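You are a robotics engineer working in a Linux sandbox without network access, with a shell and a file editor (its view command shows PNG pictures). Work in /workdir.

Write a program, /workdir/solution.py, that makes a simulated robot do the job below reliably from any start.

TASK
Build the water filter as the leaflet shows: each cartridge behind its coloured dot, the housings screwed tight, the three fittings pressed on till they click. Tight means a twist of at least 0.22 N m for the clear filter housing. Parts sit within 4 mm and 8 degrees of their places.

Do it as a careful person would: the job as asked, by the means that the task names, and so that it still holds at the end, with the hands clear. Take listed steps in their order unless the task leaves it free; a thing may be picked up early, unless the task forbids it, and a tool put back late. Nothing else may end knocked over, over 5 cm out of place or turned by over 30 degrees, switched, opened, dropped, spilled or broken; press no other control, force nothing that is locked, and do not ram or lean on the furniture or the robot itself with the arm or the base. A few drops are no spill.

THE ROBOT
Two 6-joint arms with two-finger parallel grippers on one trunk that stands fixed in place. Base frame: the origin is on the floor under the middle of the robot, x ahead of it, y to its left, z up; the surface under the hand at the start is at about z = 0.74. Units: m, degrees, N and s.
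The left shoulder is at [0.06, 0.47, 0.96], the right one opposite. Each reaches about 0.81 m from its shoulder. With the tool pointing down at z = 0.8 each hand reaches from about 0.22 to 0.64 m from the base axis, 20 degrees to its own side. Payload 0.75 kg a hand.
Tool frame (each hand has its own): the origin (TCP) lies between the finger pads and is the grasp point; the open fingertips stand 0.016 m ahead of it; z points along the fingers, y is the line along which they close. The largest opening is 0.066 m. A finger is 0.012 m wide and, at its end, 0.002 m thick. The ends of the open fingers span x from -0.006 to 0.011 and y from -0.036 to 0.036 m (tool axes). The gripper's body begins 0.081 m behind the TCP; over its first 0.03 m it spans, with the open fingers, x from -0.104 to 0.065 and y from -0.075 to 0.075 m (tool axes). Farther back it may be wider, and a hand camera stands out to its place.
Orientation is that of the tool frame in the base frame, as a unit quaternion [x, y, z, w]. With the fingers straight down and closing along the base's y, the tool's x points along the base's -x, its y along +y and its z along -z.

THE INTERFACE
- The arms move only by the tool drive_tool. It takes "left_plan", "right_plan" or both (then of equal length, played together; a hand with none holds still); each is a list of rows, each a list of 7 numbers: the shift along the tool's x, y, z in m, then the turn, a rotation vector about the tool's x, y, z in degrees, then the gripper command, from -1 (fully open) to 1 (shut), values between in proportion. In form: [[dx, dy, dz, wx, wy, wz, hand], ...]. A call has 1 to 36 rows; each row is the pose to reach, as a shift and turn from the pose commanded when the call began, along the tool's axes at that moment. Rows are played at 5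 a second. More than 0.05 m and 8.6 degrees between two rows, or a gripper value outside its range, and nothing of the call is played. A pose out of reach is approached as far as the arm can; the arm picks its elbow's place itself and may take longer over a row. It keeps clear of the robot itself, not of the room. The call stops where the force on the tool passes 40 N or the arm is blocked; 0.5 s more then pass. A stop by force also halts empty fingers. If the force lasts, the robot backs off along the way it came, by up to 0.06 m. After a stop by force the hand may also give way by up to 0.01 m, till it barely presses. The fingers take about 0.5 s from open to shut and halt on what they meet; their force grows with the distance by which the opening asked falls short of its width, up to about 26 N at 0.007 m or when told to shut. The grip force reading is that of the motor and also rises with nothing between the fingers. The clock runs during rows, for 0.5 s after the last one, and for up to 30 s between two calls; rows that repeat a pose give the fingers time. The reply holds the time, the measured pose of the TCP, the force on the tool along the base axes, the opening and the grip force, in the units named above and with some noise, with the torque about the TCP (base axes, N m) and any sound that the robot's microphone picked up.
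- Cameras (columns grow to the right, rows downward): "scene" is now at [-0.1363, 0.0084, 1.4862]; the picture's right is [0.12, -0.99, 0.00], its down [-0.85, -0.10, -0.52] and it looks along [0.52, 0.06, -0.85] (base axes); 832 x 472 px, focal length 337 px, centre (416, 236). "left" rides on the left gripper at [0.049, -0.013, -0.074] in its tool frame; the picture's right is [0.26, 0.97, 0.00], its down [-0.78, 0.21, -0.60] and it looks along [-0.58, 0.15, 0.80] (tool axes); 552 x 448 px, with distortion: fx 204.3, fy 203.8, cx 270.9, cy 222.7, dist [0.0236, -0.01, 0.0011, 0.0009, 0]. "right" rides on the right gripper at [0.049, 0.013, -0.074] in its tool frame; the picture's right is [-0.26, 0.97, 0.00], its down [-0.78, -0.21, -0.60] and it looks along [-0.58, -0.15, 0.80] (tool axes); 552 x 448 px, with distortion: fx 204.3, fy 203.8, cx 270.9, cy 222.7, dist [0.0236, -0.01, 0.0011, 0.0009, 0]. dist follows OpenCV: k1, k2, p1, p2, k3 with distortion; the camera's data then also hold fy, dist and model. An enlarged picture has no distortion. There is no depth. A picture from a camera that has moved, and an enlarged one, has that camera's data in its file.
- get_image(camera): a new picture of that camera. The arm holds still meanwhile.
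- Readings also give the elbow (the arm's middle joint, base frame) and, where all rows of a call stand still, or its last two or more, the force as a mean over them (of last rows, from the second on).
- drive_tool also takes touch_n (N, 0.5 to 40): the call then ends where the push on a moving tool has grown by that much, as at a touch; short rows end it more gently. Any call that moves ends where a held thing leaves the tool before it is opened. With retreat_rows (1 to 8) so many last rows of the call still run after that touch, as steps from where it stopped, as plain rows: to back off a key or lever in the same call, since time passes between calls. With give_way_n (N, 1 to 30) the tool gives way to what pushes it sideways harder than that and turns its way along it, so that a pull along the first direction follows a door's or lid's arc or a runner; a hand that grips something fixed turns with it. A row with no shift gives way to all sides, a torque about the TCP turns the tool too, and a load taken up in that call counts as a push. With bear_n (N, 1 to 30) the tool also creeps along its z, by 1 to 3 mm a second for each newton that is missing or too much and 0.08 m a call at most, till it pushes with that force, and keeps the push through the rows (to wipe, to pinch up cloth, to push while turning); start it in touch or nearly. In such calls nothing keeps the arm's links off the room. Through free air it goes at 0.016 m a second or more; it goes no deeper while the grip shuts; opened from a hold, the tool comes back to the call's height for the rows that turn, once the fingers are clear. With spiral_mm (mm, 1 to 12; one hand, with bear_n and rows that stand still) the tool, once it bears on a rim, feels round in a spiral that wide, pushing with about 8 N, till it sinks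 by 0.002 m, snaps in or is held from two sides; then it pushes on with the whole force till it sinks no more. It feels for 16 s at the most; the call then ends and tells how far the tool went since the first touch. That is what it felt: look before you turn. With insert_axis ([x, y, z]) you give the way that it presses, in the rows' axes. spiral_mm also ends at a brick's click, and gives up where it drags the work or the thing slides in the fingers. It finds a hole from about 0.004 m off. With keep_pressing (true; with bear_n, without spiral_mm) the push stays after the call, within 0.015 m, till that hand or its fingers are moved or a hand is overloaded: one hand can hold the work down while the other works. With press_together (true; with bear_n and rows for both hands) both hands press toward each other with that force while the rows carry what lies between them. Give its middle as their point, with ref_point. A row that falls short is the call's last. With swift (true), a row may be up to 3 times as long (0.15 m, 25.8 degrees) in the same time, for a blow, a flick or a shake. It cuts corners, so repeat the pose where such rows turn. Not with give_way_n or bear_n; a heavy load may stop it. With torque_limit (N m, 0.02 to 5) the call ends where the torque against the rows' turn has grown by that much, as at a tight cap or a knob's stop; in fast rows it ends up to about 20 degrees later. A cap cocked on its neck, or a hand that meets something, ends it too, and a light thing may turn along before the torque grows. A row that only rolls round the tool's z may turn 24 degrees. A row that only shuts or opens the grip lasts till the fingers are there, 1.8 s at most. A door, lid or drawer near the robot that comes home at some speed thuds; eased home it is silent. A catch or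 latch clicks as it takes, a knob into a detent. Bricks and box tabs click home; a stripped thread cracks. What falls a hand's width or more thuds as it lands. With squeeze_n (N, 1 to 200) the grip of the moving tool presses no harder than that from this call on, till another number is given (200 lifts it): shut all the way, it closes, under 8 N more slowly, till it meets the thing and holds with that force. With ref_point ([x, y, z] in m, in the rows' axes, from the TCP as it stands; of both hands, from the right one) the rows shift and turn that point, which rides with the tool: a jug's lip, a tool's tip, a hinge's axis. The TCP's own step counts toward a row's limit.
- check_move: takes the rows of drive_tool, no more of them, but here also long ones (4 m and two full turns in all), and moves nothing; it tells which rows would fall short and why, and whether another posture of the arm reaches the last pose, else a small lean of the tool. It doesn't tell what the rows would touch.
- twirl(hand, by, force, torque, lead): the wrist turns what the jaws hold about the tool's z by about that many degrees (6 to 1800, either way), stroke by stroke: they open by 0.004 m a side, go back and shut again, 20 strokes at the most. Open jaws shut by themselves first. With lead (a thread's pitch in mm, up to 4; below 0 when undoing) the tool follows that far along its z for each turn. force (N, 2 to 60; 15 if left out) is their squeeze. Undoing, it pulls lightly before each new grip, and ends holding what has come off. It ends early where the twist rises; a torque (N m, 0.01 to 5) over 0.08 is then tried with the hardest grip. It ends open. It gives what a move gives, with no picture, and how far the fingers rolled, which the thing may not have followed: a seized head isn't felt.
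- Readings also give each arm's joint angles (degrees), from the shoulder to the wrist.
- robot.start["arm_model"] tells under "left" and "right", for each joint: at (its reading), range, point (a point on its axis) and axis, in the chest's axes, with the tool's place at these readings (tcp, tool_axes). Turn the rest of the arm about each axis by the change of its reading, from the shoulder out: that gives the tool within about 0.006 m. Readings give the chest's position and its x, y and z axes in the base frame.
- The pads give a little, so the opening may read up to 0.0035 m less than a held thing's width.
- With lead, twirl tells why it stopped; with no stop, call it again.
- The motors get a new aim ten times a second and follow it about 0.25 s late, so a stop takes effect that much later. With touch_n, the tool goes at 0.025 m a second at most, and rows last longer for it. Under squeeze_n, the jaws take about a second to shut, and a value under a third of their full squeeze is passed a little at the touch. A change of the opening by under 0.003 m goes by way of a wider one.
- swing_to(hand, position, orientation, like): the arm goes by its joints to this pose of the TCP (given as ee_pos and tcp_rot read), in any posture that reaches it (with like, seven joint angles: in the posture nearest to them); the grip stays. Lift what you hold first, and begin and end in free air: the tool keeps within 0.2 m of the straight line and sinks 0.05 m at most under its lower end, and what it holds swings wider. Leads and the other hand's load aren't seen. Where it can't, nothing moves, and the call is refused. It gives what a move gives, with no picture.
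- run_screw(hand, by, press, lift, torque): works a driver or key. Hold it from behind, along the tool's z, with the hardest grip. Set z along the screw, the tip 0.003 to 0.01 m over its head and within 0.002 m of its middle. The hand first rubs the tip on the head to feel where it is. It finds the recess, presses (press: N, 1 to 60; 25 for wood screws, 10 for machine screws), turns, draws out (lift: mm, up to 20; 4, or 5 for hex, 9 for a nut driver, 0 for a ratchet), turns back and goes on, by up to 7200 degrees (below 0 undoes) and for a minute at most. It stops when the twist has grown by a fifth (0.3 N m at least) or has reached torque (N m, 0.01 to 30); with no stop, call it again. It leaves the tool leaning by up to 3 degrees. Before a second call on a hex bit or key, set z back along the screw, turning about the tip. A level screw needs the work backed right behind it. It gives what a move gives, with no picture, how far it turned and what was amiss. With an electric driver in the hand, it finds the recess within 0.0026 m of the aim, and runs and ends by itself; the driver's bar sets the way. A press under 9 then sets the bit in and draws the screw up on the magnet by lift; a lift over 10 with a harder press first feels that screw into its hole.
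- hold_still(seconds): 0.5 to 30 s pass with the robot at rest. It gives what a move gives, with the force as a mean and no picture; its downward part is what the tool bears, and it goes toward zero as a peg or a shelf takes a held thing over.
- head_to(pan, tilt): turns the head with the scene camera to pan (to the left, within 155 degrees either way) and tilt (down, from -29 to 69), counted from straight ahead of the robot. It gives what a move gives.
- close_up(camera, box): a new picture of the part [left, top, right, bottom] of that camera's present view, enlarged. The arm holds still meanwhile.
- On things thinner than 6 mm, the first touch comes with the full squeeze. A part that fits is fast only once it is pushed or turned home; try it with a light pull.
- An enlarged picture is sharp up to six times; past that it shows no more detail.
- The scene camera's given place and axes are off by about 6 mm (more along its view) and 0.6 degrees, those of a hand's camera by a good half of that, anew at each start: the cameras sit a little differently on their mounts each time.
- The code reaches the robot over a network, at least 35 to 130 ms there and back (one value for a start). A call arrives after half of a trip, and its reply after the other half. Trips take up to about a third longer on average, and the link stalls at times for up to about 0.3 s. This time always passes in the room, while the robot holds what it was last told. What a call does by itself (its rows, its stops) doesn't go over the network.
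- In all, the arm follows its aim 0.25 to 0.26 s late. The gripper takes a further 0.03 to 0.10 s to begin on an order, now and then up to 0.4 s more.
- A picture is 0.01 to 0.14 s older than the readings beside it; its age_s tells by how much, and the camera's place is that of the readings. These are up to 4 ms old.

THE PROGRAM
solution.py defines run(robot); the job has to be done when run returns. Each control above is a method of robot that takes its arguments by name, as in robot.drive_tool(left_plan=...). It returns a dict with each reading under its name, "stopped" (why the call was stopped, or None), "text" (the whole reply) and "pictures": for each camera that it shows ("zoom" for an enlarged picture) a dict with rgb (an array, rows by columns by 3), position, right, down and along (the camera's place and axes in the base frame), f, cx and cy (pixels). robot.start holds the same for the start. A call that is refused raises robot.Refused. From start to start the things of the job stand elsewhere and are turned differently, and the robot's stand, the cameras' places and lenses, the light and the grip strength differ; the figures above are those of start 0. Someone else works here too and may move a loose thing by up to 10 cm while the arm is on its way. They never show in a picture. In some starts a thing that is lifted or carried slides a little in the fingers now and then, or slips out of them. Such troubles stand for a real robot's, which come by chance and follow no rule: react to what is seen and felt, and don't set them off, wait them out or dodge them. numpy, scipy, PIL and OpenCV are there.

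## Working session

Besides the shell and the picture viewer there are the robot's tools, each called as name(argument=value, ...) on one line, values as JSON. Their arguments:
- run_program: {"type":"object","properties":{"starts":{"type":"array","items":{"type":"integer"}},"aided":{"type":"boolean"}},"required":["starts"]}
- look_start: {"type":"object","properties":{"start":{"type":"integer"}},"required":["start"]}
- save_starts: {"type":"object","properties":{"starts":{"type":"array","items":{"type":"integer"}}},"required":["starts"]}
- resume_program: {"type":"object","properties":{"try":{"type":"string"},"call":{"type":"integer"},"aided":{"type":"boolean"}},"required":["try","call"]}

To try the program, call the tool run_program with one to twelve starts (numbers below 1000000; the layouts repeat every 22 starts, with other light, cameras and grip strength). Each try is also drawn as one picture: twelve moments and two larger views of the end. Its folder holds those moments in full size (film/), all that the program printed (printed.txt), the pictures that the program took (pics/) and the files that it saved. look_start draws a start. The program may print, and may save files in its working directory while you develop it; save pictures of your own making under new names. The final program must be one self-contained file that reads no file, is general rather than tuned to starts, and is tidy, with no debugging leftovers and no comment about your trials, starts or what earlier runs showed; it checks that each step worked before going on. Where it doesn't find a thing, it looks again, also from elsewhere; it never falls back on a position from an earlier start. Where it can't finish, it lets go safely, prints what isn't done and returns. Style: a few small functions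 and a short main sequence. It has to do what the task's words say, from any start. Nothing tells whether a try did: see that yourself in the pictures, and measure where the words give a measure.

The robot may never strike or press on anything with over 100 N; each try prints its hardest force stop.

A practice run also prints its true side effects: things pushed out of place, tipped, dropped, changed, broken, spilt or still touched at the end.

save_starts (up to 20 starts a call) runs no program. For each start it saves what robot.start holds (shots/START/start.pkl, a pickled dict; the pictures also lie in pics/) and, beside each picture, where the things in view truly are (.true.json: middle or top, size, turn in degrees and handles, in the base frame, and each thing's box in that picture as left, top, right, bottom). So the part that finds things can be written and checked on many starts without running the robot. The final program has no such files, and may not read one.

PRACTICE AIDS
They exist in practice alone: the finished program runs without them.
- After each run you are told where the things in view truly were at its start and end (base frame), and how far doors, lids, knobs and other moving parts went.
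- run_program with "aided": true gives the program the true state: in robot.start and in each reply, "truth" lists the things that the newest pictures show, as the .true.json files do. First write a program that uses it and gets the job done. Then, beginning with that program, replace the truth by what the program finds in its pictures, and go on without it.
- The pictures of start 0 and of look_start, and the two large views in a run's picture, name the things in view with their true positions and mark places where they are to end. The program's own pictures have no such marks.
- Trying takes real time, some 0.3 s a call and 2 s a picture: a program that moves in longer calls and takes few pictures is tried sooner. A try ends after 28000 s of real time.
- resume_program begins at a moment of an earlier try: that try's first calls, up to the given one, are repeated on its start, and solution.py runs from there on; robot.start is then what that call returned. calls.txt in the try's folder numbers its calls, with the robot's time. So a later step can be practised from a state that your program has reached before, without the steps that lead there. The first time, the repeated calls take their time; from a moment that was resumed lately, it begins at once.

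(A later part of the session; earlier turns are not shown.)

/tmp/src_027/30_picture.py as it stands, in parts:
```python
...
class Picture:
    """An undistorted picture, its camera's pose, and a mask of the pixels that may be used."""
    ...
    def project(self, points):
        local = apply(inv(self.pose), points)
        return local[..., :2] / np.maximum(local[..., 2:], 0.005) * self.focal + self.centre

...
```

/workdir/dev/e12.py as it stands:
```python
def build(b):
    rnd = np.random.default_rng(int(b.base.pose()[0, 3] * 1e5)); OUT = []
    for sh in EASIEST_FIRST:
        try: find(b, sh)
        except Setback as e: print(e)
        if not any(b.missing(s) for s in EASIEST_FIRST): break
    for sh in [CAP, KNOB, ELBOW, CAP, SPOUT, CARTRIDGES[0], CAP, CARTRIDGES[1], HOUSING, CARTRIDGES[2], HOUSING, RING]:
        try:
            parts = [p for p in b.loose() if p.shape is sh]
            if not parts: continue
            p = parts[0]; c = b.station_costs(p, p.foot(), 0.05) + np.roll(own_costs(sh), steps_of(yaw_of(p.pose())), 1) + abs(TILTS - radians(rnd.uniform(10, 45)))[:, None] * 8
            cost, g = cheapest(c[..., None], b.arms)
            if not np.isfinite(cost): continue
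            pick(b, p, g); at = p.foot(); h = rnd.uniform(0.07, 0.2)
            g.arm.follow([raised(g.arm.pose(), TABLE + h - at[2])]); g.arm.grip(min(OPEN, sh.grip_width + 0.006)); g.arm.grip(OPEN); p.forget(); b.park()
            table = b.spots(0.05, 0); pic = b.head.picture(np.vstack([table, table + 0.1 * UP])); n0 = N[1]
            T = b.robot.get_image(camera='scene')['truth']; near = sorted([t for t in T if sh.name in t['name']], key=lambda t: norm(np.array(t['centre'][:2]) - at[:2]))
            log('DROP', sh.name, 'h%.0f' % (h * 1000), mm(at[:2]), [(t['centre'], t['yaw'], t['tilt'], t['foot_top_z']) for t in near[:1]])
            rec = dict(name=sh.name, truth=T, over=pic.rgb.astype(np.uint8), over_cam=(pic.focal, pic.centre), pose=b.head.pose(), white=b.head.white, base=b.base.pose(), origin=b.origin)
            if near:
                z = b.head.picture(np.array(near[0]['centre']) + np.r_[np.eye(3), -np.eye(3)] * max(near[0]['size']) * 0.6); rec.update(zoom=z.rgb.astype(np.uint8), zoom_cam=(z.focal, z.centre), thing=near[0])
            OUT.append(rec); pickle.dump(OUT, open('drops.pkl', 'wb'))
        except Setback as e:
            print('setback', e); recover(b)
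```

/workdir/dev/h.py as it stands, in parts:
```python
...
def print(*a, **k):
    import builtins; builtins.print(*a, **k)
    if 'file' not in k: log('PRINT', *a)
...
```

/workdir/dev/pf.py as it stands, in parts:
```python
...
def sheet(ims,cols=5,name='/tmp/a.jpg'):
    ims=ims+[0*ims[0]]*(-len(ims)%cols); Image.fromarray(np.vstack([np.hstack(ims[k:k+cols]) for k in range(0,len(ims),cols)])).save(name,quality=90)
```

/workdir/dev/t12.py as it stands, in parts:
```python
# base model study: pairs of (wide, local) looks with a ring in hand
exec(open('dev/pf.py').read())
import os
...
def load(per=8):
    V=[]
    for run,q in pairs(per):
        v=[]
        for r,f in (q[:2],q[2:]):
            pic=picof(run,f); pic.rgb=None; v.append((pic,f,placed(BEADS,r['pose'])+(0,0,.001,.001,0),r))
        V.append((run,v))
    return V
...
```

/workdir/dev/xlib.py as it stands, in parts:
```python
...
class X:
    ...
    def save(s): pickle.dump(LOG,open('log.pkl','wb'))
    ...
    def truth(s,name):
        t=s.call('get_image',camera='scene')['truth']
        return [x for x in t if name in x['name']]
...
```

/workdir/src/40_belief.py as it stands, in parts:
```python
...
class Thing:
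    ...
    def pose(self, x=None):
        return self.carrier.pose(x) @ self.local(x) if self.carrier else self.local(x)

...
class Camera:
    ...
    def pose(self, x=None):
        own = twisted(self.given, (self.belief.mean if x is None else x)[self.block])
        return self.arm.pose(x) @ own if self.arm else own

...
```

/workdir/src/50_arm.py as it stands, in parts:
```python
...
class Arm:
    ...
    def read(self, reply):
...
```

run_program(starts=[44,45,46,48,51,55,56,62], aided=true)

```text
start 44: the program ran to its end; ended at 334 s after 292 calls; force stops 1, the hardest at 40 N; side effects: wf cartridge1 on the floor; wf cartridge2 on the floor; wf spout on the floor; wf cartridge2 was dropped, not set down; wf cartridge1 was dropped, not set down; wf spout was dropped, not set down; picture: runs/028_start44/film.png
truly, at the start (base frame, m): water filter base middle [0.507, 0.076, 0.767], turned -89.0 degrees; orange sealing ring middle [0.347, 0.318, 0.743], turned 85.0 degrees; white cartridge middle [0.546, 0.245, 0.79], turned 0.0 degrees; blue end piece middle [0.315, 0.142, 0.746], turned 149.0 degrees; orange sealing ring middle [0.302, 0.236, 0.743], turned 93.0 degrees; black cartridge middle [0.42, 0.304, 0.79], turned 93.0 degrees; blue end piece middle [0.285, -0.016, 0.746], turned 125.0 degrees; orange sealing ring middle [0.311, 0.068, 0.743], turned 18.0 degrees; green cartridge middle [0.539, 0.34, 0.79], turned 69.0 degrees; blue end piece middle [0.388, 0.069, 0.746], turned 65.0 degrees; clear filter housing middle [0.529, -0.134, 0.802], turned -172.0 degrees; clear filter housing middle [0.504, -0.244, 0.802], turned 126.0 degrees; clear filter housing middle [0.369, -0.066, 0.802], turned 66.0 degrees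; grey inlet elbow middle [0.382, 0.153, 0.755], turned 144.0 degrees; red flow knob middle [0.386, -0.185, 0.75], turned -17.0 degrees; swan neck spout middle [0.3, -0.173, 0.81], turned -85.0 degrees
truly, at the end (base frame, m): water filter base middle [0.507, 0.076, 0.767], turned -89.0 degrees; orange sealing ring middle [0.347, 0.318, 0.743], turned 85.0 degrees; white cartridge middle [0.447, 0.242, 0.758], turned -87.0 degrees; blue end piece middle [0.315, 0.149, 0.746], turned 148.0 degrees; orange sealing ring middle [0.301, 0.236, 0.743], turned 93.0 degrees; black cartridge middle [0.551, 0.797, 0.018], turned -135.0 degrees; blue end piece middle [0.281, -0.014, 0.746], turned 126.0 degrees; orange sealing ring middle [0.311, 0.068, 0.743], turned 18.0 degrees; green cartridge middle [0.451, 0.808, 0.018], turned 66.0 degrees; blue end piece middle [0.389, 0.072, 0.746], turned 65.0 degrees; clear filter housing middle [0.545, -0.142, 0.802], turned -166.0 degrees; clear filter housing middle [0.405, -0.272, 0.768], turned 102.0 degrees; clear filter housing middle [0.443, -0.099, 0.768], turned 67.0 degrees; grey inlet elbow middle [0.34, 0.231, 0.749], turned -49.0 degrees; red flow knob middle [0.38, -0.194, 0.75], turned -17.0 degrees; swan neck spout middle [0.539, -0.286, 0.01], turned -34.0 degrees
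setback the part has slipped out of the fingers
setback the hand met something on its way down
The water filter is built.

start 45: the program ran to its end; ended at 333 s after 291 calls; force stops 1, the hardest at 43 N; side effects: wf cartridge1 on the floor; wf bowl1 on the floor; wf bowl2 was dropped, not set down; wf cartridge1 was dropped, not set down; wf cartridge2 was dropped, not set down; wf bowl1 was dropped, not set down; picture: runs/028_start45/film.png
truly, at the start (base frame, m): water filter base middle [0.495, -0.04, 0.767], turned -90.0 degrees; orange sealing ring middle [0.3, 0.228, 0.743], turned -122.0 degrees; white cartridge middle [0.512, 0.127, 0.79], turned 95.0 degrees; blue end piece middle [0.382, 0.079, 0.746], turned 171.0 degrees; orange sealing ring middle [0.305, 0.093, 0.743], turned -53.0 degrees; black cartridge middle [0.417, 0.242, 0.79], turned 88.0 degrees; blue end piece middle [0.405, 0.162, 0.746], turned 133.0 degrees; orange sealing ring middle [0.291, 0.001, 0.743], turned 80.0 degrees; green cartridge middle [0.493, 0.208, 0.79], turned 87.0 degrees; blue end piece middle [0.361, -0.162, 0.746], turned 53.0 degrees; clear filter housing middle [0.523, -0.258, 0.802], turned 82.0 degrees; clear filter housing middle [0.324, -0.272, 0.802], turned 65.0 degrees; clear filter housing middle [0.427, -0.252, 0.802], turned 127.0 degrees; grey inlet elbow middle [0.37, 0.018, 0.755], turned 147.0 degrees; red flow knob middle [0.334, -0.1, 0.75], turned 0.0 degrees; swan neck spout middle [0.648, -0.321, 0.81], turned 129.0 degrees
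truly, at the end (base frame, m): water filter base middle [0.495, -0.04, 0.767], turned -90.0 degrees; orange sealing ring middle [0.3, 0.228, 0.743], turned -122.0 degrees; white cartridge middle [0.415, 0.202, 0.758], turned -117.0 degrees; blue end piece middle [0.383, 0.077, 0.746], turned 172.0 degrees; orange sealing ring middle [0.305, 0.093, 0.743], turned -53.0 degrees; black cartridge middle [0.095, 0.612, 0.018], turned 40.0 degrees; blue end piece middle [0.346, 0.097, 0.746], turned -161.0 degrees; orange sealing ring middle [0.291, 0.001, 0.743], turned 80.0 degrees; green cartridge middle [0.402, 0.251, 0.758], turned 64.0 degrees; blue end piece middle [0.362, -0.162, 0.746], turned 53.0 degrees; clear filter housing middle [0.523, -0.258, 0.802], turned 82.0 degrees; clear filter housing middle [-0.179, -2.197, 0.028], turned -111.0 degrees; clear filter housing middle [0.413, -0.373, 0.768], turned 178.0 degrees; grey inlet elbow middle [0.337, 0.059, 0.755], turned -104.0 degrees; red flow knob middle [0.405, -0.07, 0.75], turned -1.0 degrees; swan neck spout middle [0.642, -0.238, 0.751], turned 33.0 degrees
setback the knob is not where it was
setback the hand met something on its way down
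The water filter is built.

start 46: the program ran to its end; ended at 334 s after 294 calls; force stops 0; side effects: wf cartridge1 on the floor; wf cartridge2 on the floor; wf spout on the floor; wf cartridge1 was dropped, not set down; wf spout was dropped, not set down; picture: runs/028_start46/film.png
truly, at the start (base frame, m): water filter base middle [0.529, 0.025, 0.767], turned -90.0 degrees; orange sealing ring middle [0.36, 0.265, 0.743], turned 160.0 degrees; white cartridge middle [0.584, 0.216, 0.79], turned 91.0 degrees; blue end piece middle [0.515, 0.196, 0.746], turned -126.0 degrees; orange sealing ring middle [0.402, 0.176, 0.743], turned 107.0 degrees; black cartridge middle [0.457, 0.291, 0.79], turned 84.0 degrees; blue end piece middle [0.566, 0.289, 0.746], turned -56.0 degrees; orange sealing ring middle [0.37, 0.093, 0.743], turned 87.0 degrees; green cartridge middle [0.687, 0.275, 0.79], turned 69.0 degrees; blue end piece middle [0.43, -0.008, 0.746], turned -79.0 degrees; clear filter housing middle [0.524, -0.165, 0.802], turned 93.0 degrees; clear filter housing middle [0.612, -0.306, 0.802], turned 5.0 degrees; clear filter housing middle [0.382, -0.181, 0.802], turned 85.0 degrees; grey inlet elbow middle [0.36, -0.11, 0.755], turned -75.0 degrees; red flow knob middle [0.334, -0.255, 0.75], turned 149.0 degrees; swan neck spout middle [0.35, -0.004, 0.81], turned 119.0 degrees
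truly, at the end (base frame, m): water filter base middle [0.529, 0.025, 0.767], turned -90.0 degrees; orange sealing ring middle [0.36, 0.262, 0.743], turned 161.0 degrees; white cartridge middle [0.451, 0.26, 0.758], turned -146.0 degrees; blue end piece middle [0.513, 0.201, 0.746], turned -125.0 degrees; orange sealing ring middle [0.402, 0.176, 0.743], turned 107.0 degrees; black cartridge middle [0.317, 0.457, 0.018], turned 37.0 degrees; blue end piece middle [0.558, 0.27, 0.746], turned -64.0 degrees; orange sealing ring middle [0.37, 0.093, 0.743], turned 87.0 degrees; green cartridge middle [0.67, 1.746, 0.018], turned 176.0 degrees; blue end piece middle [0.428, -0.01, 0.746], turned -80.0 degrees; clear filter housing middle [0.426, -0.194, 0.768], turned 143.0 degrees; clear filter housing middle [0.506, -0.337, 0.768], turned -84.0 degrees; clear filter housing middle [0.371, -0.176, 0.802], turned 70.0 degrees; grey inlet elbow middle [0.36, -0.11, 0.755], turned -75.0 degrees; red flow knob middle [0.306, -0.305, 0.75], turned 152.0 degrees; swan neck spout middle [0.285, 0.146, 0.01], turned 167.0 degrees
The water filter is built.

start 48: the program ran to its end; ended at 333 s after 304 calls; force stops 0; side effects: wf cartridge1 on the floor; wf cartridge2 on the floor; wf spout on the floor; wf spout was dropped, not set down; wf cartridge2 was dropped, not set down; wf bowl1 was dropped, not set down; picture: runs/028_start48/film.png
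truly, at the start (base frame, m): water filter base middle [0.507, 0.043, 0.767], turned -89.0 degrees; orange sealing ring middle [0.339, 0.329, 0.743], turned 107.0 degrees; white cartridge middle [0.486, 0.277, 0.79], turned 114.0 degrees; blue end piece middle [0.389, 0.241, 0.746], turned -164.0 degrees; orange sealing ring middle [0.298, 0.227, 0.743], turned 108.0 degrees; black cartridge middle [0.433, 0.347, 0.79], turned 86.0 degrees; blue end piece middle [0.281, -0.039, 0.746], turned -143.0 degrees; orange sealing ring middle [0.325, 0.107, 0.743], turned 71.0 degrees; green cartridge middle [0.518, 0.339, 0.79], turned -122.0 degrees; blue end piece middle [0.355, -0.229, 0.746], turned -141.0 degrees; clear filter housing middle [0.532, -0.132, 0.802], turned 82.0 degrees; clear filter housing middle [0.507, -0.24, 0.802], turned 121.0 degrees; clear filter housing middle [0.368, -0.121, 0.802], turned 72.0 degrees; grey inlet elbow middle [0.351, 0.028, 0.755], turned -131.0 degrees; red flow knob middle [0.397, 0.141, 0.75], turned 81.0 degrees; swan neck spout middle [0.293, -0.144, 0.81], turned -92.0 degrees
truly, at the end (base frame, m): water filter base middle [0.507, 0.043, 0.767], turned -89.0 degrees; orange sealing ring middle [0.336, 0.33, 0.743], turned 107.0 degrees; white cartridge middle [0.399, 0.316, 0.761], turned 79.0 degrees; blue end piece middle [0.381, 0.247, 0.746], turned -164.0 degrees; orange sealing ring middle [0.29, 0.235, 0.743], turned 109.0 degrees; black cartridge middle [-0.062, 0.773, 0.018], turned 64.0 degrees; blue end piece middle [0.28, -0.044, 0.746], turned -143.0 degrees; orange sealing ring middle [0.325, 0.107, 0.743], turned 71.0 degrees; green cartridge middle [0.275, 0.695, 0.018], turned -144.0 degrees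; blue end piece middle [0.337, -0.207, 0.746], turned -143.0 degrees; clear filter housing middle [0.515, -0.139, 0.802], turned 82.0 degrees; clear filter housing middle [0.409, -0.254, 0.768], turned 98.0 degrees; clear filter housing middle [0.368, -0.121, 0.802], turned 72.0 degrees; grey inlet elbow middle [0.349, 0.028, 0.755], turned -130.0 degrees; red flow knob middle [0.401, 0.136, 0.75], turned 81.0 degrees; swan neck spout middle [-0.053, -0.269, 0.029], turned 88.0 degrees
The water filter is built.

start 51: the program ran to its end; ended at 327 s after 298 calls; force stops 0; side effects: wf cartridge2 on the floor; wf spout on the floor; wf bowl1 was dropped, not set down; wf cartridge2 was dropped, not set down; wf spout was dropped, not set down; wf bowl0 was dropped, not set down; picture: runs/028_start51/film.png
truly, at the start (base frame, m): water filter base middle [0.448, -0.006, 0.767], turned -89.0 degrees; orange sealing ring middle [0.359, 0.241, 0.743], turned -2.0 degrees; white cartridge middle [0.443, 0.187, 0.79], turned -123.0 degrees; blue end piece middle [0.234, -0.005, 0.746], turned -7.0 degrees; orange sealing ring middle [0.267, 0.266, 0.743], turned 5.0 degrees; black cartridge middle [0.374, 0.171, 0.79], turned 74.0 degrees; blue end piece middle [0.251, 0.047, 0.746], turned 82.0 degrees; orange sealing ring middle [0.247, 0.126, 0.743], turned 80.0 degrees; green cartridge middle [0.434, 0.28, 0.79], turned 124.0 degrees; blue end piece middle [0.342, -0.019, 0.746], turned 84.0 degrees; clear filter housing middle [0.476, -0.197, 0.802], turned 89.0 degrees; clear filter housing middle [0.45, -0.297, 0.802], turned 78.0 degrees; clear filter housing middle [0.308, -0.089, 0.802], turned 106.0 degrees; grey inlet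 elbow middle [0.381, -0.292, 0.755], turned -151.0 degrees; red flow knob middle [0.313, -0.283, 0.75], turned -115.0 degrees; swan neck spout middle [0.26, -0.223, 0.81], turned -95.0 degrees
truly, at the end (base frame, m): water filter base middle [0.448, -0.006, 0.767], turned -89.0 degrees; orange sealing ring middle [0.352, 0.261, 0.743], turned -1.0 degrees; white cartridge middle [0.362, 0.21, 0.757], turned -86.0 degrees; blue end piece middle [0.237, -0.009, 0.746], turned -7.0 degrees; orange sealing ring middle [0.267, 0.266, 0.743], turned 5.0 degrees; black cartridge middle [0.343, 0.098, 0.758], turned 156.0 degrees; blue end piece middle [0.247, 0.043, 0.746], turned 82.0 degrees; orange sealing ring middle [0.247, 0.126, 0.743], turned 80.0 degrees; green cartridge middle [0.356, 0.358, 0.018], turned 45.0 degrees; blue end piece middle [0.341, -0.027, 0.746], turned 83.0 degrees; clear filter housing middle [0.333, -0.273, 0.768], turned 117.0 degrees; clear filter housing middle [0.507, -0.331, 0.768], turned 84.0 degrees; clear filter housing middle [0.308, -0.089, 0.802], turned 106.0 degrees; grey inlet elbow middle [0.398, -0.342, 0.749], turned 107.0 degrees; red flow knob middle [0.22, -0.283, 0.75], turned -106.0 degrees; swan neck spout middle [0.191, -0.273, 0.01], turned -34.0 degrees
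The water filter is built.

start 55: the program ran to its end; ended at 341 s after 307 calls; force stops 0; side effects: wf cartridge1 on the floor; wf bowl1 on the floor; wf cartridge2 on the floor; wf bowl2 on the floor; wf spout was dropped, not set down; wf cartridge2 was dropped, not set down; picture: runs/028_start55/film.png
truly, at the start (base frame, m): water filter base middle [0.489, -0.089, 0.767], turned -89.0 degrees; orange sealing ring middle [0.323, 0.177, 0.743], turned -71.0 degrees; white cartridge middle [0.514, 0.089, 0.79], turned 94.0 degrees; blue end piece middle [0.418, 0.1, 0.746], turned 67.0 degrees; orange sealing ring middle [0.26, 0.018, 0.743], turned 95.0 degrees; black cartridge middle [0.398, 0.161, 0.79], turned -177.0 degrees; blue end piece middle [0.332, 0.087, 0.746], turned 179.0 degrees; orange sealing ring middle [0.358, 0.016, 0.743], turned 128.0 degrees; green cartridge middle [0.466, 0.18, 0.79], turned 57.0 degrees; blue end piece middle [0.281, -0.232, 0.746], turned -21.0 degrees; clear filter housing middle [0.521, -0.28, 0.802], turned 89.0 degrees; clear filter housing middle [0.345, -0.361, 0.802], turned 60.0 degrees; clear filter housing middle [0.351, -0.235, 0.802], turned 67.0 degrees; grey inlet elbow middle [0.278, -0.061, 0.755], turned 55.0 degrees; red flow knob middle [0.307, -0.157, 0.75], turned 157.0 degrees; swan neck spout middle [0.44, -0.364, 0.81], turned 104.0 degrees
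truly, at the end (base frame, m): water filter base middle [0.489, -0.089, 0.767], turned -89.0 degrees; orange sealing ring middle [0.323, 0.177, 0.743], turned -71.0 degrees; white cartridge middle [0.434, 0.126, 0.758], turned -98.0 degrees; blue end piece middle [0.417, 0.084, 0.746], turned 68.0 degrees; orange sealing ring middle [0.26, 0.018, 0.743], turned 95.0 degrees; black cartridge middle [0.341, 0.591, 0.018], turned 169.0 degrees; blue end piece middle [0.333, 0.09, 0.746], turned -180.0 degrees; orange sealing ring middle [0.357, 0.013, 0.743], turned 128.0 degrees; green cartridge middle [0.265, 0.406, 0.018], turned 45.0 degrees; blue end piece middle [0.283, -0.231, 0.746], turned -21.0 degrees; clear filter housing middle [0.521, -0.28, 0.802], turned 89.0 degrees; clear filter housing middle [-0.538, -0.228, 0.028], turned 93.0 degrees; grey inlet elbow middle [0.28, -0.057, 0.755], turned 53.0 degrees; red flow knob middle [0.304, -0.164, 0.75], turned 157.0 degrees; swan neck spout middle [0.349, -0.448, 0.75], turned -76.0 degrees; nylon wheel middle [0.308, -0.471, 0.745], turned 90.0 degrees
The water filter is built.

start 56: the program ran to its end; ended at 347 s after 302 calls; force stops 0; side effects: wf cartridge1 on the floor; wf spout on the floor; wf spout was dropped, not set down; wf cartridge1 was dropped, not set down; wf bowl0 was dropped, not set down; picture: runs/028_start56/film.png
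truly, at the start (base frame, m): water filter base middle [0.495, 0.01, 0.767], turned -90.0 degrees; orange sealing ring middle [0.297, 0.273, 0.743], turned 4.0 degrees; white cartridge middle [0.524, 0.175, 0.79], turned 98.0 degrees; blue end piece middle [0.311, 0.084, 0.746], turned 106.0 degrees; orange sealing ring middle [0.346, 0.186, 0.743], turned 79.0 degrees; black cartridge middle [0.393, 0.274, 0.79], turned 104.0 degrees; blue end piece middle [0.431, 0.172, 0.746], turned 101.0 degrees; orange sealing ring middle [0.266, -0.145, 0.743], turned 131.0 degrees; green cartridge middle [0.595, 0.265, 0.79], turned 118.0 degrees; blue end piece middle [0.378, -0.061, 0.746], turned 144.0 degrees; clear filter housing middle [0.525, -0.171, 0.802], turned 20.0 degrees; clear filter housing middle [0.563, -0.285, 0.802], turned 56.0 degrees; clear filter housing middle [0.379, -0.146, 0.802], turned 91.0 degrees; grey inlet elbow middle [0.318, -0.049, 0.755], turned 4.0 degrees; red flow knob middle [0.425, -0.217, 0.75], turned 151.0 degrees; swan neck spout middle [0.3, -0.263, 0.81], turned -141.0 degrees
truly, at the end (base frame, m): water filter base middle [0.495, 0.01, 0.767], turned -90.0 degrees; orange sealing ring middle [0.283, 0.211, 0.743], turned 5.0 degrees; white cartridge middle [0.461, 0.223, 0.758], turned 52.0 degrees; blue end piece middle [0.311, 0.09, 0.754], turned 73.0 degrees; orange sealing ring middle [0.346, 0.186, 0.743], turned 79.0 degrees; black cartridge middle [0.539, -0.201, 0.018], turned -131.0 degrees; blue end piece middle [0.433, 0.173, 0.746], turned 102.0 degrees; orange sealing ring middle [0.266, -0.145, 0.743], turned 131.0 degrees; green cartridge middle [0.512, 0.274, 0.758], turned 85.0 degrees; blue end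 piece middle [0.278, -0.08, 0.746], turned 65.0 degrees; clear filter housing middle [0.414, -0.189, 0.768], turned 113.0 degrees; clear filter housing middle [0.455, -0.328, 0.768], turned 114.0 degrees; clear filter housing middle [0.379, -0.145, 0.802], turned 91.0 degrees; grey inlet elbow middle [0.346, -0.103, 0.749], turned -162.0 degrees; red flow knob middle [0.42, -0.251, 0.75], turned 139.0 degrees; nylon wheel middle [0.307, -0.44, 0.745], turned 90.0 degrees
setback the ring is not where it was
The water filter is built.

start 62: the program ran to its end; ended at 344 s after 304 calls; force stops 0; side effects: wf cartridge0 on the floor; wf cartridge1 on the floor; wf bowl1 was dropped, not set down; wf spout was dropped, not set down; wf cartridge1 was dropped, not set down; picture: runs/028_start62/film.png
truly, at the start (base frame, m): water filter base middle [0.538, 0.028, 0.767], turned -91.0 degrees; orange sealing ring middle [0.359, 0.285, 0.743], turned 175.0 degrees; white cartridge middle [0.547, 0.205, 0.79], turned 61.0 degrees; blue end piece middle [0.721, 0.279, 0.746], turned -161.0 degrees; orange sealing ring middle [0.455, 0.204, 0.743], turned 92.0 degrees; black cartridge middle [0.453, 0.279, 0.79], turned 55.0 degrees; blue end piece middle [0.391, 0.008, 0.746], turned 61.0 degrees; orange sealing ring middle [0.358, 0.095, 0.743], turned 79.0 degrees; green cartridge middle [0.573, 0.268, 0.79], turned 82.0 degrees; blue end piece middle [0.427, -0.158, 0.746], turned 30.0 degrees; clear filter housing middle [0.569, -0.173, 0.802], turned 77.0 degrees; clear filter housing middle [0.572, -0.295, 0.802], turned 83.0 degrees; clear filter housing middle [0.412, -0.064, 0.802], turned 117.0 degrees; grey inlet elbow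 middle [0.335, 0.005, 0.755], turned -25.0 degrees; red flow knob middle [0.398, -0.233, 0.75], turned -155.0 degrees; swan neck spout middle [0.479, -0.234, 0.81], turned -33.0 degrees
truly, at the end (base frame, m): water filter base middle [0.538, 0.028, 0.767], turned -91.0 degrees; orange sealing ring middle [0.365, 0.301, 0.743], turned -180.0 degrees; white cartridge middle [0.423, 0.596, 0.018], turned 161.0 degrees; blue end piece middle [0.724, 0.276, 0.746], turned -160.0 degrees; orange sealing ring middle [0.455, 0.204, 0.743], turned 92.0 degrees; black cartridge middle [-0.928, 0.756, 0.018], turned 11.0 degrees; blue end piece middle [0.403, -0.002, 0.746], turned 58.0 degrees; orange sealing ring middle [0.358, 0.095, 0.743], turned 79.0 degrees; green cartridge middle [0.515, 0.265, 0.758], turned 89.0 degrees; blue end piece middle [0.433, -0.107, 0.746], turned 36.0 degrees; clear filter housing middle [0.462, -0.205, 0.768], turned 91.0 degrees; clear filter housing middle [0.645, -0.253, 0.768], turned 112.0 degrees; clear filter housing middle [0.412, -0.064, 0.802], turned 117.0 degrees; grey inlet elbow middle [0.352, 0.044, 0.749], turned -73.0 degrees; red flow knob middle [0.394, -0.24, 0.75], turned -157.0 degrees; swan neck spout middle [0.449, -0.301, 0.758], turned 180.0 degrees
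The water filter is built.
```

```bash
cd /workdir && grep -h DROP runs/028_start*/log.txt | sed 's/^#[0-9]* DROP //; s/[a-z]* cartridge/cartridge/' | sort | cut -c1-130; cat dev/slips.py
```

```text
cartridge h109 [425.8 282.8] [([0.356, 0.358, 0.018], 45.0, 90, [-0.003, 0.038])]
cartridge h111 [405.7 242.7] [([0.095, 0.612, 0.018], 40.0, 90, [-0.007, 0.042])]
cartridge h116 [435.5 192.1] [([0.364, 0.206, 0.761], -102.0, 86, [0.734, 0.788])]
cartridge h128 [582. 212.] [([0.504, 0.296, 0.758], 40.0, 90, [0.733, 0.782])]
cartridge h135 [590.3 260.2] [([0.512, 0.274, 0.758], 85.0, 90, [0.733, 0.782])]
cartridge h141 [448.3 285. ] [([-0.836, 0.774, 0.018], -169.0, 90, [-0.005, 0.04])]
cartridge h142 [482.4 282.9] [([0.399, 0.316, 0.761], 79.0, 86, [0.733, 0.788])]
cartridge h157 [518.5 172.3] [([0.461, 0.223, 0.758], 52.0, 90, [0.733, 0.782])]
cartridge h169 [539.1 245.2] [([0.447, 0.242, 0.758], -87.0, 90, [0.74, 0.775])]
cartridge h170 [504.3  96.9] [([0.432, 0.12, 0.758], -99.0, 90, [0.738, 0.777])]
cartridge h177 [542.9 210.6] [([0.509, 0.288, 0.758], 5.0, 90, [0.739, 0.776])]
cartridge h179 [390.3 273.9] [([0.539, -0.201, 0.018], -131.0, 90, [-0.007, 0.042])]
cartridge h183 [482.3 209.3] [([0.402, 0.251, 0.758], 64.0, 90, [0.735, 0.78])]
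cartridge h184 [390.3 176.3] [([0.341, 0.591, 0.018], 169.0, 90, [-0.007, 0.042])]
cartridge h192 [413.4 310.2] [([0.383, 0.566, 0.018], 14.0, 90, [-0.007, 0.042])]
cartridge h193 [365.8 176. ] [([0.343, 0.098, 0.758], 156.0, 90, [0.736, 0.78])]
cartridge h196 [513.3 345.4] [([0.275, 0.695, 0.018], -144.0, 90, [0.0, 0.035])]
cartridge h71 [453.1 188.4] [([0.265, 0.406, 0.018], 45.0, 90, [-0.004, 0.039])]
cartridge h77 [532.3 343.4] [([0.451, 0.808, 0.018], 66.0, 90, [-0.006, 0.041])]
cartridge h81 [499.6 126.1] [([0.415, 0.203, 0.757], -118.0, 90, [0.733, 0.781])]
cartridge h81 [569.5 273.3] [([0.515, 0.265, 0.758], 89.0, 90, [0.734, 0.781])]
cartridge h89 [684.1 268.4] [([0.67, 1.746, 0.018], 176.0, 90, [-0.005, 0.041])]
cartridge h94 [426.8 353.4] [([-0.062, 0.773, 0.018], 64.0, 90, [-0.004, 0.039])]
cartridge h96 [453.2 290.4] [([0.317, 0.457, 0.018], 37.0, 90, [-0.006, 0.041])]
elbow h103 [278.7 -51.8] [([0.28, -0.057, 0.755], 53.0, 0, [0.74, 0.77])]
elbow h106 [323.2 -60.1] [([0.365, -0.093, 0.749], 167.0, 90, [0.735, 0.763])]
elbow h111 [ 378.5 -293. ] [([0.4, -0.279, 0.749], -101.0, 90, [0.735, 0.763])]
elbow h168 [343.7   8. ] [([0.352, 0.044, 0.749], -73.0, 90, [0.735, 0.763])]
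elbow h198 [375.3 163.5] [([0.339, 0.231, 0.749], -50.0, 90, [0.736, 0.763])]
elbow h71 [346.1  20.3] [([0.349, 0.028, 0.755], -130.0, 0, [0.74, 0.77])]
elbow h89 [355.8  23.1] [([0.339, 0.075, 0.755], -104.0, 180, [0.74, 0.77])]
end piece h102 [380.9  75.7] [([0.383, 0.077, 0.746], 172.0, 0, [0.74, 0.752])]
end piece h104 [431.1 168.1] [([0.433, 0.173, 0.746], 102.0, 0, [0.74, 0.752])]
end piece h112 [429.9 -15. ] [([0.428, -0.01, 0.746], -80.0, 0, [0.74, 0.752])]
end piece h114 [309.8  83.1] [([0.311, 0.09, 0.754], 73.0, 85, [0.734, 0.774])]
end piece h116 [725.  280.7] [([0.724, 0.276, 0.746], -160.0, 0, [0.74, 0.752])]
end piece h118 [326.3  90.9] [([0.333, 0.09, 0.746], -180.0, 0, [0.74, 0.752])]
end piece h118 [516. 193.] [([0.513, 0.201, 0.746], -125.0, 0, [0.74, 0.752])]
end piece h133 [402.2  10.5] [([0.403, -0.002, 0.746], 58.0, 0, [0.74, 0.752])]
end piece h140 [246.7  45.7] [([0.247, 0.043, 0.746], 82.0, 0, [0.74, 0.752])]
end piece h142 [338.9 -22.9] [([0.341, -0.027, 0.746], 83.0, 0, [0.74, 0.752])]
end piece h151 [ 279.3 -228.6] [([0.283, -0.231, 0.746], -21.0, 0, [0.74, 0.752])]
end piece h155 [281.7 -40.9] [([0.28, -0.044, 0.746], -143.0, 0, [0.74, 0.752])]
end piece h170 [ 349.5 -170.5] [([0.362, -0.162, 0.746], 53.0, 0, [0.74, 0.752])]
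end piece h170 [411.1  92.4] [([0.417, 0.084, 0.746], 68.0, 0, [0.74, 0.752])]
end piece h178 [347.3 -76.8] [([0.278, -0.08, 0.746], 65.0, 180, [0.74, 0.752])]
end piece h183 [ 437.5 -152.7] [([0.435, -0.154, 0.746], 28.0, 0, [0.74, 0.752])]
end piece h186 [566.3 282.7] [([0.564, 0.286, 0.746], -55.0, 0, [0.74, 0.752])]
end piece h188 [387.6  73.8] [([0.389, 0.072, 0.746], 65.0, 0, [0.74, 0.752])]
end piece h192 [403.2 155.6] [([0.409, 0.156, 0.746], 133.0, 0, [0.74, 0.752])]
end piece h194 [232.8  -5.7] [([0.237, -0.009, 0.746], -7.0, 0, [0.74, 0.752])]
end piece h196 [312.5 151.7] [([0.315, 0.149, 0.746], 148.0, 0, [0.74, 0.752])]
end piece h81 [283.3 -17.6] [([0.281, -0.014, 0.746], 126.0, 0, [0.74, 0.752])]
end piece h89 [ 356.1 -225.1] [([0.337, -0.207, 0.746], -143.0, 0, [0.74, 0.752])]
end piece h94 [388.5 244.8] [([0.381, 0.247, 0.746], -164.0, 0, [0.74, 0.752])]
housing h111 [ 442.1 -292.8] [([0.507, -0.331, 0.768], 84.0, 90, [0.73, 0.806])]
housing h126 [ 557.6 -293.7] [([0.455, -0.328, 0.768], 114.0, 90, [0.728, 0.808])]
housing h134 [ 347.2 -237.5] [([0.521, -0.28, 0.802], 89.0, 0, [0.74, 0.865])]
housing h149 [ 310.2 -272.6] [([0.427, -0.252, 0.802], 127.0, 0, [0.74, 0.865])]
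housing h158 [ 503.  -248.6] [([0.405, -0.272, 0.768], 102.0, 90, [0.73, 0.806])]
housing h167 [ 471.7 -201.6] [([0.507, -0.331, 0.768], 84.0, 90, [0.73, 0.806])]
housing h176 [ 416.1 -263.9] [([0.523, -0.258, 0.802], 82.0, 0, [0.74, 0.865])]
housing h182 [ 521.7 -179.1] [([0.414, -0.189, 0.768], 113.0, 90, [0.735, 0.801])]
housing h184 [ 572.8 -286.9] [([0.645, -0.253, 0.768], 112.0, 90, [0.727, 0.809])]
housing h186 [ 505.6 -240.2] [([0.409, -0.254, 0.768], 98.0, 90, [0.73, 0.807])]
housing h189 [ 340.6 -362.5] [([0.351, -0.235, 0.802], 67.0, 0, [0.74, 0.865])]
housing h74 [ 571.7 -172. ] [([0.645, -0.253, 0.768], 112.0, 90, [0.727, 0.809])]
housing h75 [ 520.5 -173.5] [([0.426, -0.194, 0.768], 143.0, 90, [0.732, 0.804])]
housing h78 [ 606.6 -315.4] [([0.486, -0.229, 0.768], -78.0, 90, [0.728, 0.807])]
housing h86 [ 529.8 -133.4] [([0.515, -0.139, 0.802], 82.0, 0, [0.74, 0.865])]
knob h136 [ 302.4 -158.4] [([0.304, -0.164, 0.75], 157.0, 0, [0.74, 0.76])]
knob h149 [ 424.4 -222.7] [([0.427, -0.22, 0.75], 149.0, 0, [0.74, 0.76])]
knob h162 [ 382.5 -192.4] [([0.38, -0.194, 0.75], -17.0, 0, [0.74, 0.76])]
knob h174 [ 330.6 -253.5] [([0.306, -0.305, 0.75], 152.0, 180, [0.74, 0.76])]
knob h179 [ 313.9 -276.4] [([0.315, -0.281, 0.75], -114.0, 0, [0.74, 0.76])]
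knob h186 [401.3 143.8] [([0.401, 0.136, 0.75], 81.0, 0, [0.74, 0.76])]
knob h94 [ 403.  -231.2] [([0.396, -0.237, 0.75], -156.0, 0, [0.74, 0.76])]
ring h114 [355.2  19.2] [([0.357, 0.013, 0.743], 128.0, 0, [0.74, 0.746])]
ring h131 [363.  259.8] [([0.36, 0.262, 0.743], 161.0, 0, [0.74, 0.746])]
ring h141 [357.1 288.9] [([0.365, 0.301, 0.743], -180.0, 0, [0.74, 0.746])]
ring h170 [351.5 255.9] [([0.352, 0.261, 0.743], -1.0, 0, [0.74, 0.746])]
ring h83 [298.3 232.1] [([0.29, 0.235, 0.743], 109.0, 0, [0.74, 0.746])]
spout h131 [ 464.1 -223.3] [([0.494, -0.298, 0.754], 36.0, 96, [0.723, 0.784])]
spout h136 [ 295.5 -150. ] [([0.539, -0.286, 0.01], -34.0, 95, [-0.012, 0.032])]
spout h138 [ 254.6 -202. ] [([0.191, -0.273, 0.01], -34.0, 95, [-0.012, 0.032])]
spout h144 [ 294.8 -119.8] [([-0.053, -0.269, 0.029], 88.0, 97, [-0.02, 0.077])]
spout h150 [ 439.2 -381.6] [([0.349, -0.448, 0.75], -77.0, 95, [0.728, 0.772])]
spout h150 [ 659.6 -339.2] [([0.642, -0.238, 0.751], 33.0, 94, [0.732, 0.771])]
spout h185 [355.3 -26.3] [([0.285, 0.146, 0.01], 167.0, 95, [-0.012, 0.032])]
spout h89 [ 313.  -257.8] [([0.462, -0.291, 0.01], -127.0, 95, [-0.012, 0.032])]
import sys,re
for d in sys.argv[1:]:
    ev=[]; n=0; first=False; name=''
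    for l in open(d+'/log.txt'):
        if ' PLAN ' in l: name=l.split()[2][:4]
        if 'in hand' in l: n+=1; first=True
        elif first and re.search(r'fit\d+ (left|right) (?!base)',l):
            x=[float(v) for v in re.findall(r'-?\d+\.?\d*',l.split('[')[-1])]; first=False
            if abs(x[2])>2 or max(map(abs,x[:2]))>3 or max(map(abs,x[3:]))>3 or 'BAD' in l: ev.append('L%d%s:%s'%(n,name,x if 'BAD' not in l else 'BAD'))
        if 'thud' in l: ev.append('L%d%s:THUD%s'%(n,name,l.split()[0]))
        elif 'left the tool' in l: ev.append('L%d%s:left%s'%(n,name,l.split()[0]))
    print(d[5:],n,'lifts',*ev)
```

```bash
cd /workdir && cat > /tmp/f.py <<'E'
exec(open('dev/pf.py').read())
ims=[]
for f in sorted(glob.glob('runs/028_start*/drops.pkl')):
    for r in pickle.load(open(f,'rb')):
        t=r.get('thing')
        if t and t['centre'][2]>.7 and (t['tilt'] or r['name'] in('knob',) and len(ims)%3==0):
            z=r['zoom']; pic=Picture(dict(rgb=z,f=r['zoom_cam'][0],cx=r['zoom_cam'][1][0],cy=r['zoom_cam'][1][1]),r['pose']); c=pic.project(np.array(t['centre'])); w=max(t['size'])*1.5*pic.focal/norm(pic.pose[:3,3]-t['centre'])
            im=cv2.resize(cv2.getRectSubPix(z,(int(w),int(w)),tuple(c.tolist())),(230,230),interpolation=cv2.INTER_CUBIC); cv2.putText(im,'%s %d'%(f[14:16],t['tilt']),(2,12),0,.45,(255,255,0)); ims.append((r['name'][-5:],im))
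sheet([im for n,im in sorted(ims,key=lambda p:p[0])],8)
Image.fromarray(np.vstack([pickle.load(open(f'runs/028_start{s}/drops.pkl','rb'))[-1]['over'] for s in (56,62)])).save('/tmp/b.jpg',quality=92)
E
python3 /tmp/f.py
```

```text
(no output)
```

View /tmp/a.jpg

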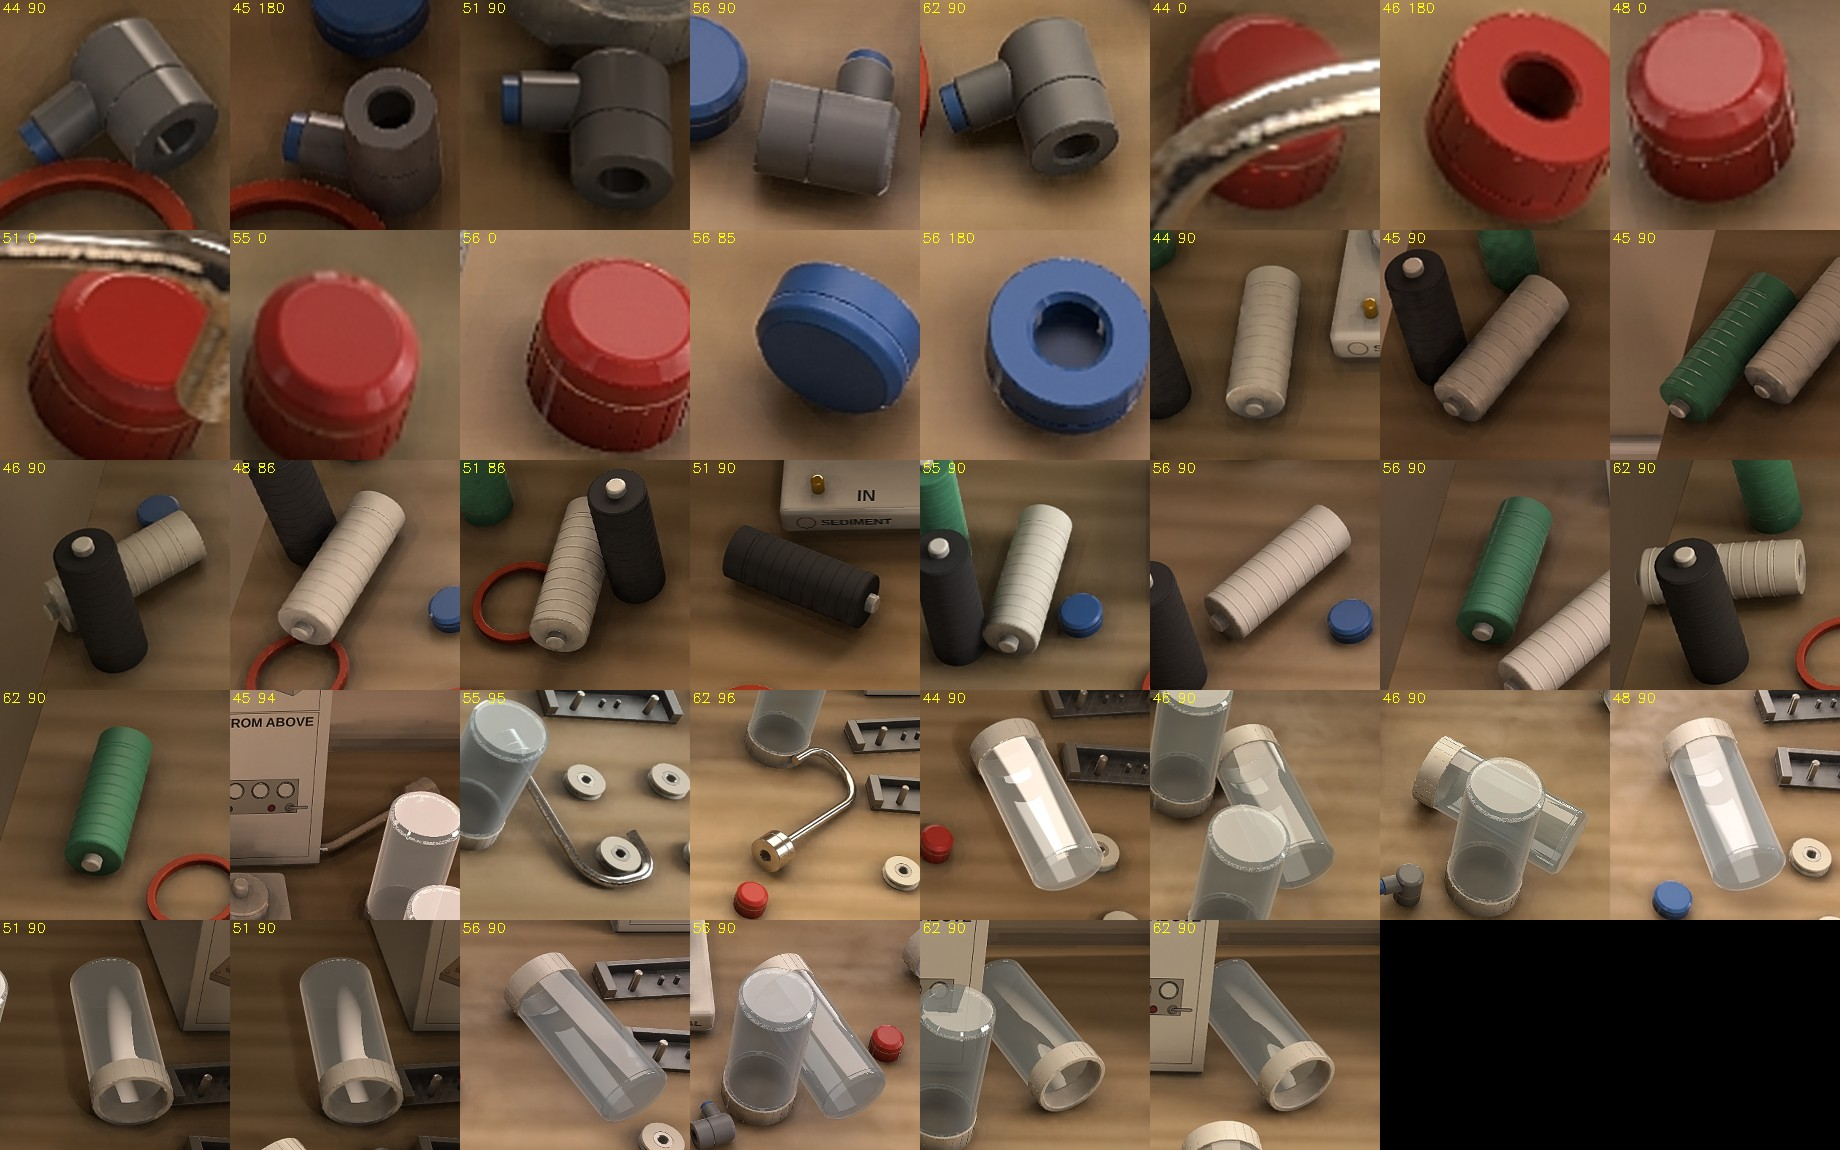

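View /tmp/b.jpg

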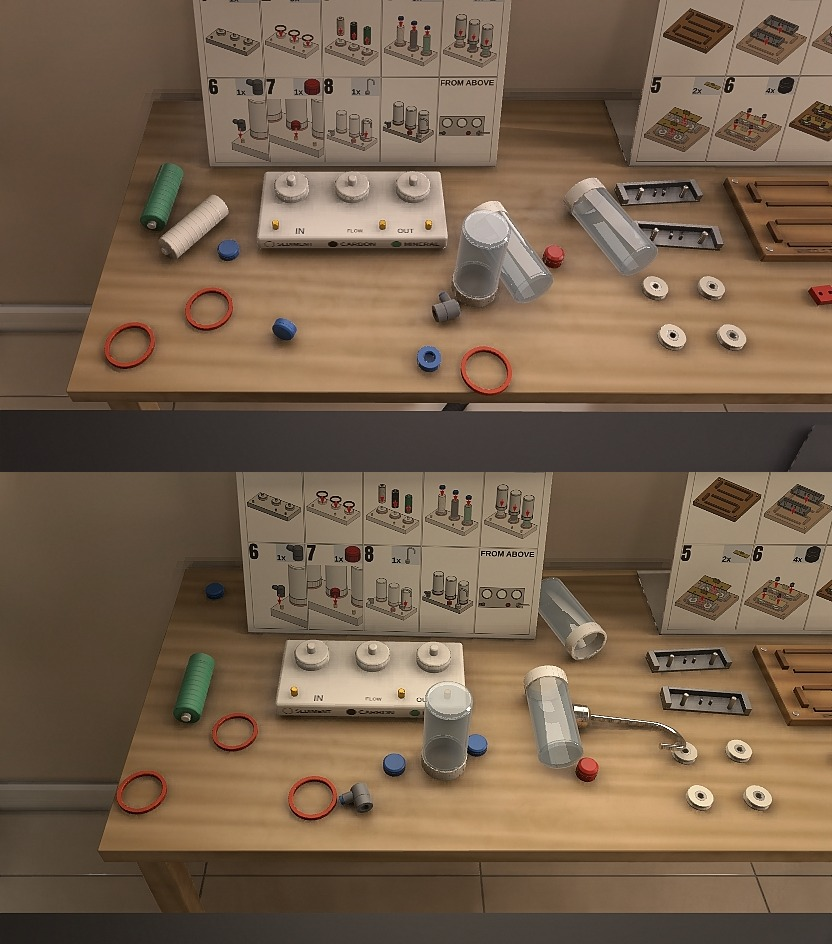

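```bash
cd /workdir && python3 - <<'E'
import pickle,glob,collections,json
D=collections.defaultdict(list)
for f in glob.glob('runs/018_start*/truth.pkl'):
    T=pickle.load(open(f,'rb')); b=[t for t in T if 'filter base' in t['name']][0]
    for t in T:
        if t['centre'][1]-b['centre'][1]<-.34 and t['centre'][0]>0: D[t['name']].append((round(t['centre'][0]-b['centre'][0],2),round(t['centre'][1]-b['centre'][1],2),t['size'],t['foot_top_z'][1]))
for k,v in D.items(): print(k,len(v),v[0],max(x[1] for x in v))
E
cat dev/t6.py; cp -r src /tmp/src_028
```

```text
nylon wheel 2 (-0.19, -0.38, [0.03, 0.029, 0.01], 0.749) -0.38
# offline survey test on scene data
exec(open('dev/sv.py').read())
import sys
class Cam:
    arm=None
    def __init__(s,P,C,white): s.P=[Picture(p,C,white) for p in P]; s.n=0; s.white=white
    def picture(s,points):
        s.n+=1
        if np.ptp(points[:,1])>.3: return s.P[1]
        def inside(p): px=p.project(points); return min((px.min(0)).min(), (np.array(p.rgb.shape[1::-1])-px.max(0)).min())
        best=max(s.P[2:],key=inside); return best if inside(best)>-10 else s.P[1]
class R: pass
J=[]; _judge=judge
def judge(p,sh,spot,bl): r=_judge(p,sh,spot,bl); J.append((sh,*r)); return r
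good={};bad={}
for run in RUNS:
    P,C,parts=scene(run); B=[T for s,T in parts if s is BASE][0]; pic=Picture(P[1],C); J.clear()
    R.start=pickle.load(open('shots/0/start.pkl','rb')); b=Bench(R); b.base.put(B,deviations(1,1)); b.origin=B
    cam=Cam(P,C,pic.colour_at(apply(B,BASE.skin))); t=time.time(); survey(b,cam); t=time.time()-t
    err=lambda sh,T: min([(norm((T-U)[:3,3])*1000,abs(np.degrees(wrapped(yaw_of(T)-yaw_of(U))))*bool(sh.tubes)) for s,U in parts if s is sh] or [(999,0)])
    for sh in EASIEST_FIRST:
        good.setdefault(sh.name,[]).extend(max([q for s,q,T in J if s is sh and norm((T-U)[:3,3])<.006]+[0]) for s,U in parts if s is sh)
        bad.setdefault(sh.name,[]).append(max([q for s,q,T in J if s is sh and err(sh,T)[0]>8]+[0]))
    finds=[(p.shape,p.pose()) for p in b.known()[1:]]
    print(run[-2:],'%.1fs'%t,cam.n,len(finds),[(sh.name,*np.round(err(sh,T)).tolist()) for sh,T in finds if err(sh,T)[0]>4 or err(sh,T)[1]>8],'missing',[p.shape.name for p in b.parts if p.anchor is None])
print([p.focal for p in cam.P])
for n in good: print('%16s'%n,np.sort(good[n])[:5],'med %.2f'%np.median(good[n]),'false',np.sort(bad[n])[::-1][:4])
```

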